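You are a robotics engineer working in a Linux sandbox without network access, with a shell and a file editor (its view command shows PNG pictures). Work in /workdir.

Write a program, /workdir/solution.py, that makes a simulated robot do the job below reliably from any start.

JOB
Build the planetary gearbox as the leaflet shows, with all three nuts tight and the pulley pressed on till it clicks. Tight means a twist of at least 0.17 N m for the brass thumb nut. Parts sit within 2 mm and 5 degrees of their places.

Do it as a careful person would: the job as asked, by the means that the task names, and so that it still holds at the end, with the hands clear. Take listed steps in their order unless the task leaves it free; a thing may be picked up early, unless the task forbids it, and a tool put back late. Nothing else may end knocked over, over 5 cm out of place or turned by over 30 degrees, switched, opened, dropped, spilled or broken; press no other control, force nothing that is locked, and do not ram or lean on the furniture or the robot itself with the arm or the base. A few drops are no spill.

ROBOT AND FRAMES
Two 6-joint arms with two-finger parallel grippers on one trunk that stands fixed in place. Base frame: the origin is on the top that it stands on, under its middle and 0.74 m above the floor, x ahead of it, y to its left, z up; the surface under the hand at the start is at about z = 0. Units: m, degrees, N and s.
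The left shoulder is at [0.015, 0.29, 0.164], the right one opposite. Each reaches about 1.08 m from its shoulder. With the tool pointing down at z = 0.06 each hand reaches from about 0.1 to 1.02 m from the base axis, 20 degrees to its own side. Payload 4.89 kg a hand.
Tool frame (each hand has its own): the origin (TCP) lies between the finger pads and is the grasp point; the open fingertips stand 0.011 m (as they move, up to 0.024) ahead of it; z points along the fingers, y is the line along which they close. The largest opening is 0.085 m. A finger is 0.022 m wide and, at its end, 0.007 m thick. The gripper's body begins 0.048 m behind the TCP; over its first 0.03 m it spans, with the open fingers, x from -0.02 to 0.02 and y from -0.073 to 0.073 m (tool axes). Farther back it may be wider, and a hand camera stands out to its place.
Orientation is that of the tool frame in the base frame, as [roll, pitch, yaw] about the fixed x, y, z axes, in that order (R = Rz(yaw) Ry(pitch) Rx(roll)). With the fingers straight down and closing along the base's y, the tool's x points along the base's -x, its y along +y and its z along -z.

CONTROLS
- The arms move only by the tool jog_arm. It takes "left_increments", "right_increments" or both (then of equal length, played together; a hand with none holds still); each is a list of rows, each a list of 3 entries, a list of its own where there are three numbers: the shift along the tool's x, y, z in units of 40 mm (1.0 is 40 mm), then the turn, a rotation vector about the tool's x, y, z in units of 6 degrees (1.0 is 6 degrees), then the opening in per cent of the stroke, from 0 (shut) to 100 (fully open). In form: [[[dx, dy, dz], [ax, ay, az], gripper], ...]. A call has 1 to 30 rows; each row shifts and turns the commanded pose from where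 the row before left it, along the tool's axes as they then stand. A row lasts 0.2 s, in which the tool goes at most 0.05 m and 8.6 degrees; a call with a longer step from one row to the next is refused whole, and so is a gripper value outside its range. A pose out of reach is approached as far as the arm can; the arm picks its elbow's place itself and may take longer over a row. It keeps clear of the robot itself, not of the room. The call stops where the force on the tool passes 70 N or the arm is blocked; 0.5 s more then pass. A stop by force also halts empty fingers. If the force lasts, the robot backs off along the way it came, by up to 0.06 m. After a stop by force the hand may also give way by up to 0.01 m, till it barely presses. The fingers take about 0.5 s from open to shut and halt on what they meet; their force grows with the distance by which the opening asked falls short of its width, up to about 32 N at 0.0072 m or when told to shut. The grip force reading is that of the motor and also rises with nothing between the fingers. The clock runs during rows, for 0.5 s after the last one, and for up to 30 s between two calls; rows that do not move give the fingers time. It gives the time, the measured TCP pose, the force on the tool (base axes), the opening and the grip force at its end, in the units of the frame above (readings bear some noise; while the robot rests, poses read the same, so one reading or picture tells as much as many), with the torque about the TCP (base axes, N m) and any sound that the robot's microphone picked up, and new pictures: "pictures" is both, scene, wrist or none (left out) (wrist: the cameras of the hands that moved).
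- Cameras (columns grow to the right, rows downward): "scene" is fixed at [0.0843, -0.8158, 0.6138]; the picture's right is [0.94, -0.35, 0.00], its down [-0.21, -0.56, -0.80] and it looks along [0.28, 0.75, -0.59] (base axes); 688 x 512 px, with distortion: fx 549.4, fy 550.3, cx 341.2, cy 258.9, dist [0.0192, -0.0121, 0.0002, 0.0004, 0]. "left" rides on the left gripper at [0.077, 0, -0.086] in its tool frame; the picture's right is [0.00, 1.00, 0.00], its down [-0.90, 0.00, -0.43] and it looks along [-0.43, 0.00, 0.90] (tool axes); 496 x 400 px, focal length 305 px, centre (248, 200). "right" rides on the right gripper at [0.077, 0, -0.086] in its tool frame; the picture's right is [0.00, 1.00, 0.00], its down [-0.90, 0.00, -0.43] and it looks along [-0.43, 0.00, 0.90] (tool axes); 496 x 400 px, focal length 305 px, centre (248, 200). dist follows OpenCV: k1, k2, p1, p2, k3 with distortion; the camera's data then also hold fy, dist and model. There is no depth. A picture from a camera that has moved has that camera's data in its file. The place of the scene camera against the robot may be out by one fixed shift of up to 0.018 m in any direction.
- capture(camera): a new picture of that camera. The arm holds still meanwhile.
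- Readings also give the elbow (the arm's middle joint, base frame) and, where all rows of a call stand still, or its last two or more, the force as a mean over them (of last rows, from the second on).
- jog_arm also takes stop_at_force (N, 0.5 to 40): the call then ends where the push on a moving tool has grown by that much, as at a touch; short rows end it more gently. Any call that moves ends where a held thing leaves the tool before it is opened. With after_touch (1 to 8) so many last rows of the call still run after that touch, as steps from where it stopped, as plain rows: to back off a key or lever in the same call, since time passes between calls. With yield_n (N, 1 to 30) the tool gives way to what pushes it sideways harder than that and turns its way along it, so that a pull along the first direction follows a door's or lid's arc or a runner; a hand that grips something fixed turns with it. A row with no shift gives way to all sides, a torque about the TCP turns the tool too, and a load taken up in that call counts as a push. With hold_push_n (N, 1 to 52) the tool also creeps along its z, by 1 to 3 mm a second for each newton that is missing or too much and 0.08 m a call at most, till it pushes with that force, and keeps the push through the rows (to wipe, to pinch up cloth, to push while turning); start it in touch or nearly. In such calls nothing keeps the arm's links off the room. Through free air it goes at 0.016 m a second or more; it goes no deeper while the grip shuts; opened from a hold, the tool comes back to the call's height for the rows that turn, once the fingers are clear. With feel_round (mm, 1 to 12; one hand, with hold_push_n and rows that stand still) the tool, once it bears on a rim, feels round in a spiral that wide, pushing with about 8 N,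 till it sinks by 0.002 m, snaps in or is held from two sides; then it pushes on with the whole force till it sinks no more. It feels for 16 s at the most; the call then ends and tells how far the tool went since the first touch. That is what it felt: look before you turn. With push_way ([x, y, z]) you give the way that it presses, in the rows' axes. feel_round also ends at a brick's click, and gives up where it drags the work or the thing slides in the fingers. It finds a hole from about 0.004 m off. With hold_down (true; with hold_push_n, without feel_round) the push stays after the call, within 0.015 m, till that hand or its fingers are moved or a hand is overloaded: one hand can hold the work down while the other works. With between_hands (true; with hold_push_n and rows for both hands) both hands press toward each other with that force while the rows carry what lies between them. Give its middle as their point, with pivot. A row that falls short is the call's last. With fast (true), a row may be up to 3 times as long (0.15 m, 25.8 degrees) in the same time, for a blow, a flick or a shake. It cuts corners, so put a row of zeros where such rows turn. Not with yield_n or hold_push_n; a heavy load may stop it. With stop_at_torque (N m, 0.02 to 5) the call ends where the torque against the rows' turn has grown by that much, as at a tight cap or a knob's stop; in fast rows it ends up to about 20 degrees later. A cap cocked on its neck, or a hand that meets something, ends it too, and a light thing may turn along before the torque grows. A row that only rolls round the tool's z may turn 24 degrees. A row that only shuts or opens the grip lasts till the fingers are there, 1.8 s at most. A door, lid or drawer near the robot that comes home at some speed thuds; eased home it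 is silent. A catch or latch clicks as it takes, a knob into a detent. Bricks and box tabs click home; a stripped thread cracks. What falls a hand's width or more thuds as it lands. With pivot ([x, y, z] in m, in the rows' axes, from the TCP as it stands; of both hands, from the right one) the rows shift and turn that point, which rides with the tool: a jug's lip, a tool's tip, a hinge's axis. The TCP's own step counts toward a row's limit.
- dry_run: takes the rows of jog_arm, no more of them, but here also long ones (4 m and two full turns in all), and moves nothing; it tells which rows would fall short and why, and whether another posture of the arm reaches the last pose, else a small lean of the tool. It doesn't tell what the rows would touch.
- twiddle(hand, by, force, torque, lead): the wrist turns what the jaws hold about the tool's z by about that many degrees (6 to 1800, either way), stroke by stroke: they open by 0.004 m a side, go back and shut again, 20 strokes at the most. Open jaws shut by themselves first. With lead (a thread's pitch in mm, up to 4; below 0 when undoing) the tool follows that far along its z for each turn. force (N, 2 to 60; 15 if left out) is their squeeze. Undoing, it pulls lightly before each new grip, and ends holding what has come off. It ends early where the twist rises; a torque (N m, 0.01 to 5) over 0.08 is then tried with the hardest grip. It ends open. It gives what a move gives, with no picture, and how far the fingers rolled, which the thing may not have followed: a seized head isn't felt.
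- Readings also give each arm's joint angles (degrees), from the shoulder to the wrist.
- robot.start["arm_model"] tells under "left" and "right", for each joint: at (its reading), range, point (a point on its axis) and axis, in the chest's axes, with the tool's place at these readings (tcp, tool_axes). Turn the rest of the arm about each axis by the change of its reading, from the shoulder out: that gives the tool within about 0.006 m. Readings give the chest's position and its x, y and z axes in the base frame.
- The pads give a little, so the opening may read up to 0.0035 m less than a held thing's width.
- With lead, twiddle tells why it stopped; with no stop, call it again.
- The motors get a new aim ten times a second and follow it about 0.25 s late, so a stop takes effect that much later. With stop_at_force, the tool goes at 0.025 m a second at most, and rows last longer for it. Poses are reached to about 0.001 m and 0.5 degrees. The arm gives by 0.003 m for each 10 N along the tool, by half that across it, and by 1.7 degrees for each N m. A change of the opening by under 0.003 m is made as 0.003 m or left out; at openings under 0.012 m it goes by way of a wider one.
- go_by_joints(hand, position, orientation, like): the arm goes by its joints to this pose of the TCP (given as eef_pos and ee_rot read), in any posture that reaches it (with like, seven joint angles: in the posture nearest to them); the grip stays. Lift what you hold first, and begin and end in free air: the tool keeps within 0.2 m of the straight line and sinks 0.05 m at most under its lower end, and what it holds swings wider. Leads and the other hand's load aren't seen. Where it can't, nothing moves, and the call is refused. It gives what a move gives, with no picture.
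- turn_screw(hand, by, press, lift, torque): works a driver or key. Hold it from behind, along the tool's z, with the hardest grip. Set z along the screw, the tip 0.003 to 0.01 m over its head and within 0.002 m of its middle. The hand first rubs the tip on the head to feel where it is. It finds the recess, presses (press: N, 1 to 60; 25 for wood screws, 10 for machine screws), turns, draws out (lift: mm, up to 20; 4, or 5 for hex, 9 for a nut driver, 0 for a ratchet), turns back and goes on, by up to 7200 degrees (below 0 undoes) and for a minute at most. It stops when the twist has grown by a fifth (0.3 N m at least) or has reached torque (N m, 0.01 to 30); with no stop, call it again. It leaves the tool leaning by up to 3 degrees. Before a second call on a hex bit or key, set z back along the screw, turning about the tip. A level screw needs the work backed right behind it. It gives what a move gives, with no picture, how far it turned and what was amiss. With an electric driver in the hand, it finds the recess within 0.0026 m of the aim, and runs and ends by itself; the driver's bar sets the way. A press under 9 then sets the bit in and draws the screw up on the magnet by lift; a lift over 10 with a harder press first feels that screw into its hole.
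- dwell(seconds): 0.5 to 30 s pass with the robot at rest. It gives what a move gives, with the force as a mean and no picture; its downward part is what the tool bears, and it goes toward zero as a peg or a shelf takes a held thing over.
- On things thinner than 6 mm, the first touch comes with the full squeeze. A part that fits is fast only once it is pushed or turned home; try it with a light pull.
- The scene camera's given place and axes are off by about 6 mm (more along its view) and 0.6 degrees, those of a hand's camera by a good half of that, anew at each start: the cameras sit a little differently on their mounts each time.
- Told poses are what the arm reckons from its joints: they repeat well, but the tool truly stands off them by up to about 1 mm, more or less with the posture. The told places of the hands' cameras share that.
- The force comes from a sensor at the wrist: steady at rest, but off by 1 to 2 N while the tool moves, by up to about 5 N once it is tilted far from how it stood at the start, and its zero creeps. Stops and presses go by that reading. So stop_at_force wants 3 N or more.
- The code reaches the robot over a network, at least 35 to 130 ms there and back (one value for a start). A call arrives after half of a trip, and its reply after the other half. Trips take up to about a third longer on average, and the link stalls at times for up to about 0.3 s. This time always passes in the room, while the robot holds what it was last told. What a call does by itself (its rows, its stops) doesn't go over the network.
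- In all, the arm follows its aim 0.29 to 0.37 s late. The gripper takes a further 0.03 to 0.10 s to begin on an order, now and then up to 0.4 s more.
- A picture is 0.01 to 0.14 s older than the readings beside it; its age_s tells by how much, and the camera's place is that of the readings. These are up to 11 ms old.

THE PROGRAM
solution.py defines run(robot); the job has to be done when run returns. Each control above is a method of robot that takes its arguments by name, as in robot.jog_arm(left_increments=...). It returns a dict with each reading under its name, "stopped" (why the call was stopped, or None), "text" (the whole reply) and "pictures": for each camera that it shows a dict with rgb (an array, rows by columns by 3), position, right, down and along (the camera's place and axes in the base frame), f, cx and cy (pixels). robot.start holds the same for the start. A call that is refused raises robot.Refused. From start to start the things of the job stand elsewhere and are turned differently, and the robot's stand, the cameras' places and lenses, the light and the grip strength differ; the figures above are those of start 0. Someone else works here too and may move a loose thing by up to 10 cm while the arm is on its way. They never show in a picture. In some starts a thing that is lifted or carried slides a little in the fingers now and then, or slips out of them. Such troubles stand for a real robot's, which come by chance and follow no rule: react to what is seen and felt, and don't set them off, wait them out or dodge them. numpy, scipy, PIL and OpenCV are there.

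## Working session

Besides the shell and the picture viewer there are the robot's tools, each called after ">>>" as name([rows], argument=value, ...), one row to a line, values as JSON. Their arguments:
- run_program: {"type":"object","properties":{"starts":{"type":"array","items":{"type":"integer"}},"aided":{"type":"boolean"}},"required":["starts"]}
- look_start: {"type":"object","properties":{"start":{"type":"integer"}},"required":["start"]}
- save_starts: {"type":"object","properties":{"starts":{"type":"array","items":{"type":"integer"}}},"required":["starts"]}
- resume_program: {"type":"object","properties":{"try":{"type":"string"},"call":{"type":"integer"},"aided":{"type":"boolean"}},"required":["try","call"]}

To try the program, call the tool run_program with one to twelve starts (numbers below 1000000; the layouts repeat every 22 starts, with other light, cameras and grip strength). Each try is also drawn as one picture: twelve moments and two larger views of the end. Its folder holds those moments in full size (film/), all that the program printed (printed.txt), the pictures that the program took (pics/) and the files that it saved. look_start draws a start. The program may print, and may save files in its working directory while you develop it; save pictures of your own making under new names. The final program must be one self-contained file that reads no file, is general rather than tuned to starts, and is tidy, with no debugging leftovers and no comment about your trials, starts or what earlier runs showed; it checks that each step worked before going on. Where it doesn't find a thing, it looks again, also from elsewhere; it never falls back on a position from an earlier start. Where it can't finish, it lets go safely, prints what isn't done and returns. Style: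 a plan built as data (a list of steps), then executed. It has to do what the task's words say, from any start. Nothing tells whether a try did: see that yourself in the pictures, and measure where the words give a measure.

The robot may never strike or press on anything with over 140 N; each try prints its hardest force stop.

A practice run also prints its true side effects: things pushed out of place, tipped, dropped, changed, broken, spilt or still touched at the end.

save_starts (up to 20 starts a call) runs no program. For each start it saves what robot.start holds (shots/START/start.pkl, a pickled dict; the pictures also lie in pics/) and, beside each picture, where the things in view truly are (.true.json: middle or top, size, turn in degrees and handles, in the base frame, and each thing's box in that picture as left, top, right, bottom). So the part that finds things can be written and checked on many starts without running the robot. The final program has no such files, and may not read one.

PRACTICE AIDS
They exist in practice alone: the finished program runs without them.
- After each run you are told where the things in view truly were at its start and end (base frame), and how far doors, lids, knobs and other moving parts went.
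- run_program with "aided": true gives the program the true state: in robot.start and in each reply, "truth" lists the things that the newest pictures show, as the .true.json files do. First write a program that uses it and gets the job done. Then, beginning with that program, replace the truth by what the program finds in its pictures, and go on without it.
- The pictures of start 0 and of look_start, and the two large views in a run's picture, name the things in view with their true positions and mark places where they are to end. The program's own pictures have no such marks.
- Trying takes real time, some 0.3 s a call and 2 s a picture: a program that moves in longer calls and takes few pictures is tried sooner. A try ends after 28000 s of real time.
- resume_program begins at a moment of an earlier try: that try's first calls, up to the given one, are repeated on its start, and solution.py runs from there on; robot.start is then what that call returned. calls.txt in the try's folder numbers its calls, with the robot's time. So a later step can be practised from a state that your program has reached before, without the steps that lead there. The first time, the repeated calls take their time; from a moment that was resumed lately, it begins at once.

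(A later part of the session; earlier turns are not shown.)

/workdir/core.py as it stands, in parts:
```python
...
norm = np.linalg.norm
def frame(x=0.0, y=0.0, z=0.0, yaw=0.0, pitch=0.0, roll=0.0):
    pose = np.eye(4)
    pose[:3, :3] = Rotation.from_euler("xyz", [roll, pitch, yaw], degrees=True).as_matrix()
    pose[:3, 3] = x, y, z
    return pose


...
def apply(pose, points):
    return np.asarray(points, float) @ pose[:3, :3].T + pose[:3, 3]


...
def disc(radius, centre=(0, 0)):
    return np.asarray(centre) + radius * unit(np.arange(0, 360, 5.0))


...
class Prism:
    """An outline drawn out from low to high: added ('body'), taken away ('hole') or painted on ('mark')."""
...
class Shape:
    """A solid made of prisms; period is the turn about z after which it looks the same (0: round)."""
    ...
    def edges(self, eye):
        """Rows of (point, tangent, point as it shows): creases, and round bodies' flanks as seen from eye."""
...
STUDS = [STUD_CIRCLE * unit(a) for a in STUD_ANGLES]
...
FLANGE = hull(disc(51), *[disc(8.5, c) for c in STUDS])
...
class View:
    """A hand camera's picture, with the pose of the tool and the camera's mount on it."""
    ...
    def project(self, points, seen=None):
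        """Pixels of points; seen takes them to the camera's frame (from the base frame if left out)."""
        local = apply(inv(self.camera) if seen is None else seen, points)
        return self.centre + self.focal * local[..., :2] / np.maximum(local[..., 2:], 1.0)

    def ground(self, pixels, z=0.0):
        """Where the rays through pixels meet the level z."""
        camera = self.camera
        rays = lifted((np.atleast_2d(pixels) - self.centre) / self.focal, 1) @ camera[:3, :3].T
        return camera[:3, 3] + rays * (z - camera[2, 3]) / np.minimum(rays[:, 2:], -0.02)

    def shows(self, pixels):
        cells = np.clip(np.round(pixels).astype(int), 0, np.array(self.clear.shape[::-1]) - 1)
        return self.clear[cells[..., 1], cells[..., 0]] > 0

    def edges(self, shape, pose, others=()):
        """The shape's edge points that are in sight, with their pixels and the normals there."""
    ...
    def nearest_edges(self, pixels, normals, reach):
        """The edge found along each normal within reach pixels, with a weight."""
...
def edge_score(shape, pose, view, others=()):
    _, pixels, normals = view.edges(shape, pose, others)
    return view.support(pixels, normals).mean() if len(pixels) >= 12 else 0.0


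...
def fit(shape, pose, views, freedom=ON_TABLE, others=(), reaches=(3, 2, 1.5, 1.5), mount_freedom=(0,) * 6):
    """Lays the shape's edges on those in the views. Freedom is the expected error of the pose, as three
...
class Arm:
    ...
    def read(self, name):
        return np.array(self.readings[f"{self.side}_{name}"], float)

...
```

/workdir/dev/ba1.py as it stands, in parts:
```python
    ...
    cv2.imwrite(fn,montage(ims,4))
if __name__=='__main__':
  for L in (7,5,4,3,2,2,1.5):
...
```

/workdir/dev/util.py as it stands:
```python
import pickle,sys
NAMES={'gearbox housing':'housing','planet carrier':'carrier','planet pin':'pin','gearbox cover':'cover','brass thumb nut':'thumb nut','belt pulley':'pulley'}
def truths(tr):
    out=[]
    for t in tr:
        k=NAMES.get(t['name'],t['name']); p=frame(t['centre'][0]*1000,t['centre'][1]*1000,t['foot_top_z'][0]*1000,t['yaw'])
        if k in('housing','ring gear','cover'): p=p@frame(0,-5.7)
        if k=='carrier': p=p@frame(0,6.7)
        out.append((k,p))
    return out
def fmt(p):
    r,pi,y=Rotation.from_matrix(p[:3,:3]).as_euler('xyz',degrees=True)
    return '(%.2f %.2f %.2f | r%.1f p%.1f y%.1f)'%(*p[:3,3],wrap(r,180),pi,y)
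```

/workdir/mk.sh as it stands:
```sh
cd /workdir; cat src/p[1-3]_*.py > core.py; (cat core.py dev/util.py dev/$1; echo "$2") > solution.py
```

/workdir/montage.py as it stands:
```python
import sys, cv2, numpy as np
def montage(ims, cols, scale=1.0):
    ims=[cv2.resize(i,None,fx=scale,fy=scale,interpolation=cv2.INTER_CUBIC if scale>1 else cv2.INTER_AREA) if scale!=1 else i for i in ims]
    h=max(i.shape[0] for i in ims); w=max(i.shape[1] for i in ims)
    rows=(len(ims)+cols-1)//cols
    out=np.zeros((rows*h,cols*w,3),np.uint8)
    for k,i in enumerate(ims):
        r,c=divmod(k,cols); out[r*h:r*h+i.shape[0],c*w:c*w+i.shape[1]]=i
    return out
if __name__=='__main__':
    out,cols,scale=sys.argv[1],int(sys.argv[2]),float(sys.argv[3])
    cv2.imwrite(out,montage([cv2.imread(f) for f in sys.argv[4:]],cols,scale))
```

View /workdir/v/a.png

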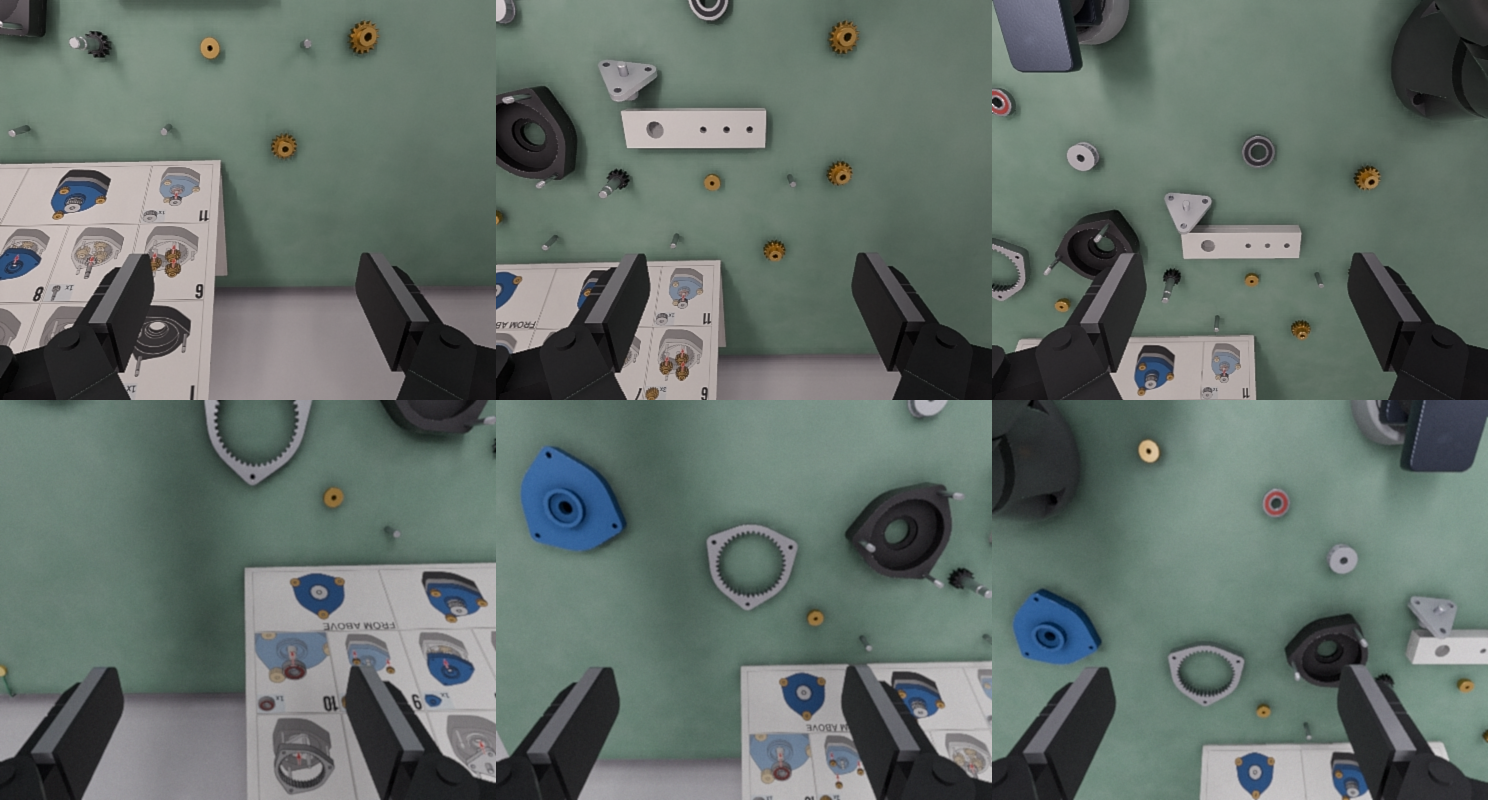

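View /workdir/v/b.png

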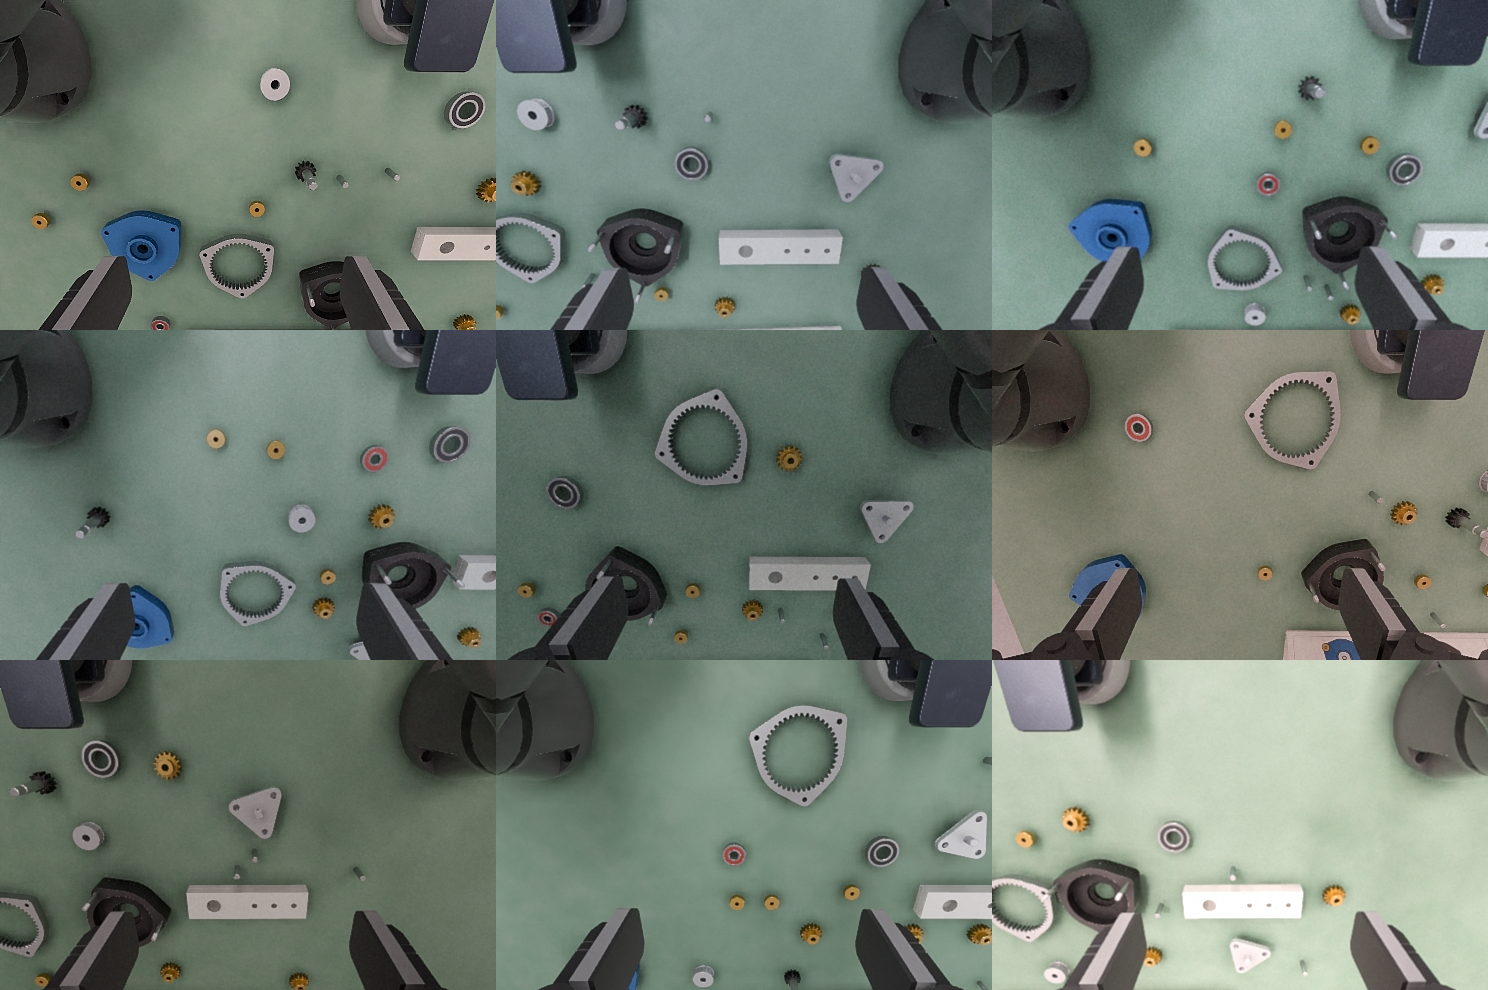

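```bash
cd /workdir && cat > dev/g2.py <<'EOF'
import sys,pickle; sys.path+=['.','dev']
from core import *
exec(open('dev/util.py').read())
def V(rgb,tool,mount,gap): return View(dict(rgb=rgb,f=305,cx=248,cy=200),tool,mount,gap)
NOM=frame(77, 0, -86, pitch=-25.5) @ frame(yaw=90)
if __name__=='__main__':
  D=pickle.load(open('runs/010_start17/views.pkl','rb'))
  def hs(H,fl,se,st=69): return Shape([Prism("body", FLANGE, 0, H, "dark"),Prism("hole", disc(42.2), fl, H, "dark"),Prism("hole", disc(21.4), se, fl, "dark"),Prism("hole", disc(15), 0, se, "mirror"),*[Prism("body", disc(2.8, c), H, st, "steel", "mirror", 0.4) for c in STUDS]], 120, 3)
  for H,fl,se in ((29,13.3,7.2),(29.5,13.6,7.6),(30,14,8),(30.5,14.5,8.5)):
    s=hs(H,fl,se); out=[]
    for side in('right','left'):
        vs=[V(d[2],d[3],NOM,d[5]) for d in D if d[0]=='cal' and d[1]==side]
        P=fit(s,frame(254,50.5,0,-91),vs,reaches=(14,12,9,6,4,3,2,1.5,1.5),mount_freedom=(5,5,5,1,1,1))
        r=[]
        for v in vs:
            _,px,n=v.edges(s,P); q,w=v.nearest_edges(px,n,1.5); r.append((np.minimum(norm(q-px,axis=1),1)*w).sum()/w.sum())
        out.append('%s %.3f %.3f'%(fmt(vs[0].mount),np.mean(r),np.mean([edge_score(s,P,v) for v in vs])))
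    print(H,*out)
  D,t0=pickle.load(open('runs/012_start113/survey.pkl','rb'))
  for t in D[0][5]:
      if 'leaf' in t['name'] or 'rest' in t['name'] or 'carr' in t['name']: print(t)
  a=V(*D[2][1:5]); b=V(*D[5][1:5])
  for pa,pb in (((88,69),(486,69)),((28,70),(413,69))):
      for z in (0,50,100,150): print(z,a.ground(pa,z).round(),b.ground(pb,z).round())
EOF
python3 dev/g2.py; python3 -c "
import json,glob
for s in range(0,22):
    for f in glob.glob(f'/workdir/shots/{s}/pics/*scene.true.json'):
        for t in json.load(open(f))['things']:
            if 'leaf' in t['name']: print(s,t['centre'],t['size'],t['yaw'],t['foot_top_z'],end=' | ')
            if s==3 and 'carr' in t['name']: print(t)
"
```

```text
29 (79.29 3.23 -91.35 | r-25.0 p0.3 y90.1) 0.380 0.670 (77.90 -1.53 -92.16 | r-25.4 p0.3 y90.3) 0.417 0.667
29.5 (79.31 3.19 -91.82 | r-25.0 p0.3 y90.1) 0.388 0.670 (77.95 -1.60 -92.61 | r-25.4 p0.3 y90.2) 0.425 0.667
30 (79.27 3.08 -92.29 | r-25.0 p0.4 y90.1) 0.395 0.667 (78.21 -1.66 -92.90 | r-25.5 p0.3 y90.2) 0.436 0.664
30.5 (79.19 2.92 -92.85 | r-25.0 p0.4 y90.1) 0.393 0.663 (78.49 -1.64 -93.26 | r-25.6 p0.3 y90.2) 0.443 0.661
{'name': 'planet carrier', 'centre': [0.253, 0.101, 0.016], 'size': [0.065, 0.058, 0.042], 'yaw': -139.0, 'tilt': 57, 'foot_top_z': [-0.031, 0.063]}
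0 [[ 80. -16.   0.]] [[ 77. 106.   0.]]
50 [[78.  8. 50.]] [[75. 70. 50.]]
100 [[ 75.  32. 100.]] [[ 74.  34. 100.]]
150 [[ 73.  56. 150.]] [[ 72.  -2. 150.]]
0 [[ 81. -86.   0.]] [[78. 21.  0.]]
50 [[ 79. -53.  50.]] [[76. -4. 50.]]
100 [[ 76. -20. 100.]] [[ 74. -29. 100.]]
150 [[ 74.  14. 150.]] [[ 72. -54. 150.]]
{'name': 'planet carrier', 'centre': [0.253, 0.101, 0.016], 'size': [0.065, 0.058, 0.042], 'yaw': -139.0, 'tilt': 57, 'foot_top_z': [-0.031, 0.063], 'box': [282, 322, 307, 351]}
6 [0.536, 0.118, 0.133] [0.42, 0.193, 0.265] -91.0 [0.0, 0.265] | 7 [0.61, -0.011, 0.133] [0.42, 0.193, 0.265] -91.0 [0.0, 0.265] | 11 [0.571, -0.038, 0.133] [0.42, 0.193, 0.265] -90.0 [0.0, 0.265] | 12 [0.602, -0.015, 0.133] [0.42, 0.193, 0.265] -95.0 [0.0, 0.265] | 14 [0.613, 0.123, 0.133] [0.42, 0.193, 0.265] -91.0 [0.0, 0.265] | 20 [0.562, 0.064, 0.133] [0.42, 0.193, 0.265] -92.0 [0.0, 0.265] | 21 [0.538, 0.108, 0.133] [0.42, 0.193, 0.265] -90.0 [0.0, 0.265] | 
```

```bash
cd /workdir && python3 -c "
import json,cv2,numpy as np
from montage import montage
ims=[]
for s in (0,6,7,11,14,17):
    j=json.load(open(f'shots/{s}/pics/000_scene.json')); im=cv2.imread(f'shots/{s}/pics/000_scene.png')
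    d=np.array([0.02,0,0.08])-j['position']; u=j['cx']+j['f']*d@j['right']/(d@j['along']); v=j['cy']+j['f']*d@j['down']/(d@j['along'])
    ims.append(cv2.getRectSubPix(im,(220,220),(float(u),float(v))))
cv2.imwrite('v/a.png',montage(ims,3,1.8))
"
```

```text
(no output)
```

View /workdir/v/a.png

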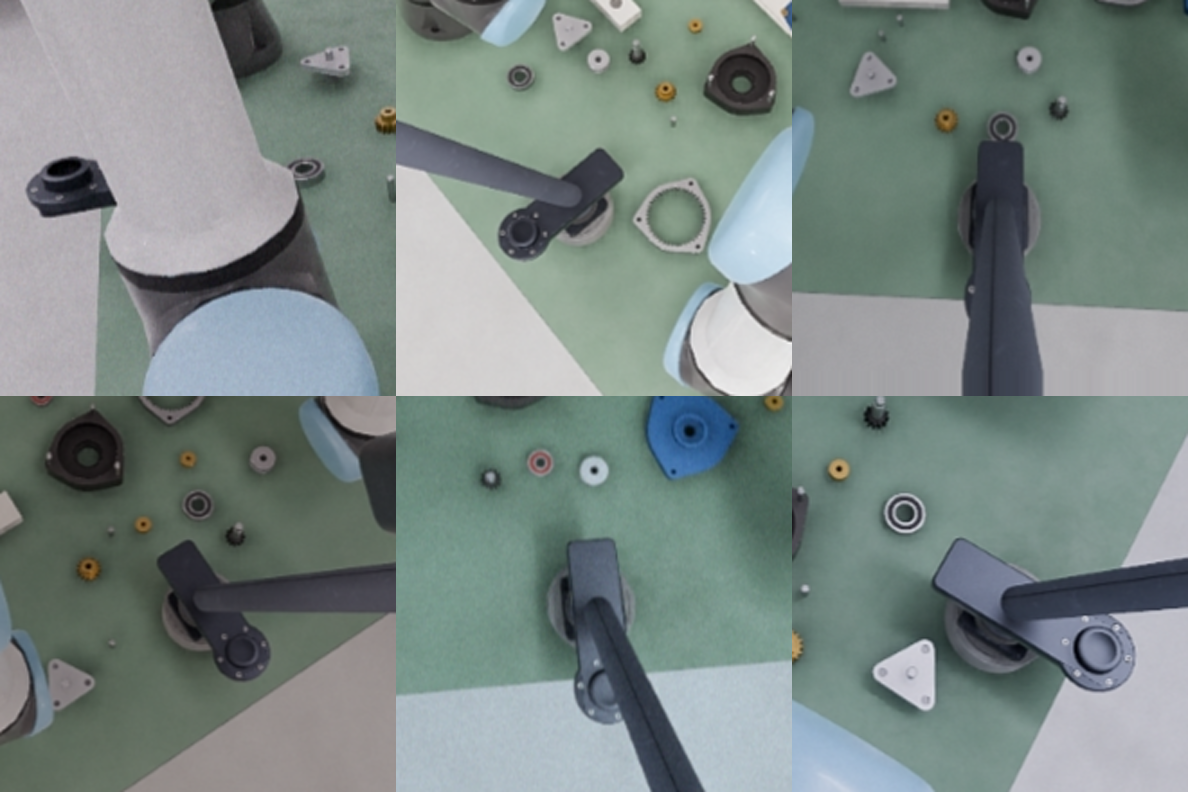

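```bash
cd /workdir && cat > dev/c1.py <<'EOF'
import sys; sys.path+=['.','dev']
from g2 import *
from montage import montage
def alltruth(D,t0):
    T=[]
    for tr in [t0]+[d[5] for d in D]:
        for (k,p),t in zip(truths(tr),tr):
            if all(norm((p-q)[:2,3])>5 for _,q,_ in T): T.append((k,p,t))
    return T
if __name__=='__main__':
  ims=[]
  for s in range(110,121):
    D,t0=pickle.load(open(f'runs/012_start{s}/survey.pkl','rb')); T=alltruth(D,t0)
    for i in (1,4):
        v=V(*D[i][1:5]); L=np.log(cv2.GaussianBlur(v.rgb.astype(np.float32),(0,0),.7)+8)
        F=np.dstack([L[...,0]-L[...,1],L[...,2]-L[...,1],L.mean(2)]); m=np.median(F[10:200].reshape(-1,3),0)
        o={}
        for k,p,t in T:
            pt={'shaft rest':[0,14,22],'carrier':[0,-14,30],'cover':[30,0,18],'thumb nut':[7,0,14],'housing':[30,0,14],'pulley':[10,0,16]}.get(k)
            if pt is None: continue
            q=v.project(apply(p,pt))
            if v.shows(q): o[k[:5]]=(F[int(q[1]+.5),int(q[0]+.5)]-m).round(2).tolist()
        d=F[10:200,:,:2]-m[:2]
        print(s,i,m.round(2),'sd',(np.median(abs(d.reshape(-1,2)),0)*1.5).round(3),' '.join('%s %.2f %.2f %.1f'%(k,*x) for k,x in o.items()))
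        if i==1 and s in(110,113,115,116,119,117): ims.append(np.clip(np.dstack([(F[...,1]-m[1])*400+128,(F[...,2]-m[2])*0+128,(F[...,0]-m[0])*400+128]),0,255).astype(np.uint8))
  cv2.imwrite('v/a.png',montage(ims,3))
EOF
python3 dev/c1.py
```

```text
110 1 [-0.18 -0.05  4.91] sd [0.021 0.01 ] housi 0.19 0.13 -1.2
110 4 [-0.11 -0.13  4.81] sd [0.023 0.014] housi 0.21 0.13 -1.1 cover -0.54 0.56 -0.6 thumb 0.23 -0.22 -0.2
111 1 [-0.18 -0.06  4.83] sd [0.021 0.012] housi 0.19 0.12 -0.7 thumb 0.34 -0.39 -0.1
111 4 [-0.17 -0.01  5.23] sd [0.025 0.012] housi 0.15 0.10 -0.6 cover -0.23 0.37 -0.2 thumb 0.29 -0.35 -0.1
112 1 [-0.07 -0.11  4.99] sd [0.018 0.012] 
112 4 [-0.18 -0.06  4.93] sd [0.029 0.019] housi 0.21 0.13 -0.7 cover -0.35 0.51 -0.5
113 1 [-0.13 -0.09  4.78] sd [0.016 0.008] housi 0.21 0.13 -1.1 carri 0.13 0.10 0.3 thumb 0.40 -0.47 -0.1
113 4 [-0.18 -0.07  4.74] sd [0.031 0.015] housi 0.21 0.13 -1.1 cover -0.37 0.48 -0.2 thumb 0.46 -0.68 -0.6
114 1 [-0.09 -0.08  5.02] sd [0.013 0.009] housi 0.19 0.12 -0.8 carri 0.12 0.10 0.0 thumb 0.25 -0.25 -0.2
114 4 [-0.14 -0.06  4.85] sd [0.025 0.019] housi 0.18 0.11 -0.7 carri 0.14 0.10 0.2 cover -0.38 0.49 -0.4 thumb 0.32 -0.39 -0.2 pulle 0.13 0.11 0.3
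115 1 [-0.17 -0.09  4.7 ] sd [0.025 0.016] housi 0.19 0.12 -0.8 carri 0.16 0.12 0.3 thumb 0.36 -0.40 -0.0
115 4 [-0.12 -0.06  5.09] sd [0.02  0.012] housi 0.16 0.11 -1.1 cover -0.43 0.46 -0.4 thumb 0.20 -0.18 -0.1 pulle 0.13 0.09 0.2
116 1 [-0.12 -0.14  4.79] sd [0.014 0.012] housi 0.21 0.12 -1.0 thumb 0.36 -0.41 -0.1
116 4 [ 0.   -0.12  5.03] sd [0.017 0.019] housi 0.21 0.10 -1.0 cover -0.37 0.45 -0.4 thumb 0.30 -0.32 -0.1
117 1 [-0.11 -0.15  4.86] sd [0.015 0.01 ] housi 0.24 0.14 -0.9
117 4 [-0.09 -0.16  4.8 ] sd [0.019 0.019] housi 0.24 0.14 -1.0 cover -0.41 0.54 -0.4 thumb 0.51 -0.49 -0.7
118 1 [-0.1  -0.1   5.07] sd [0.017 0.013] carri 0.12 0.10 0.4 thumb 0.34 -0.44 -0.5
118 4 [-0.15 -0.11  4.92] sd [0.019 0.015] cover -0.41 0.51 -0.4 thumb 0.23 -0.28 -0.3
119 1 [-0.06 -0.1   5.29] sd [0.012 0.009] carri 0.12 0.11 0.2
119 4 [-0.12 -0.09  4.88] sd [0.023 0.023] housi 0.22 0.11 -0.9 cover -0.30 0.45 -0.2 thumb 0.30 -0.30 0.1 pulle 0.14 0.12 0.2
120 1 [-0.09 -0.13  4.89] sd [0.02  0.016] housi 0.19 0.12 -0.7 thumb 0.36 -0.39 -0.0 pulle 0.15 0.12 0.4 shaft 0.15 0.10 0.4 carri 0.15 0.12 0.3
120 4 [-0.13 -0.11  4.89] sd [0.022 0.02 ] housi 0.18 0.11 -1.1 cover -0.21 0.41 -0.1 thumb 0.39 -0.48 -0.3 pulle 0.11 0.09 0.3
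```

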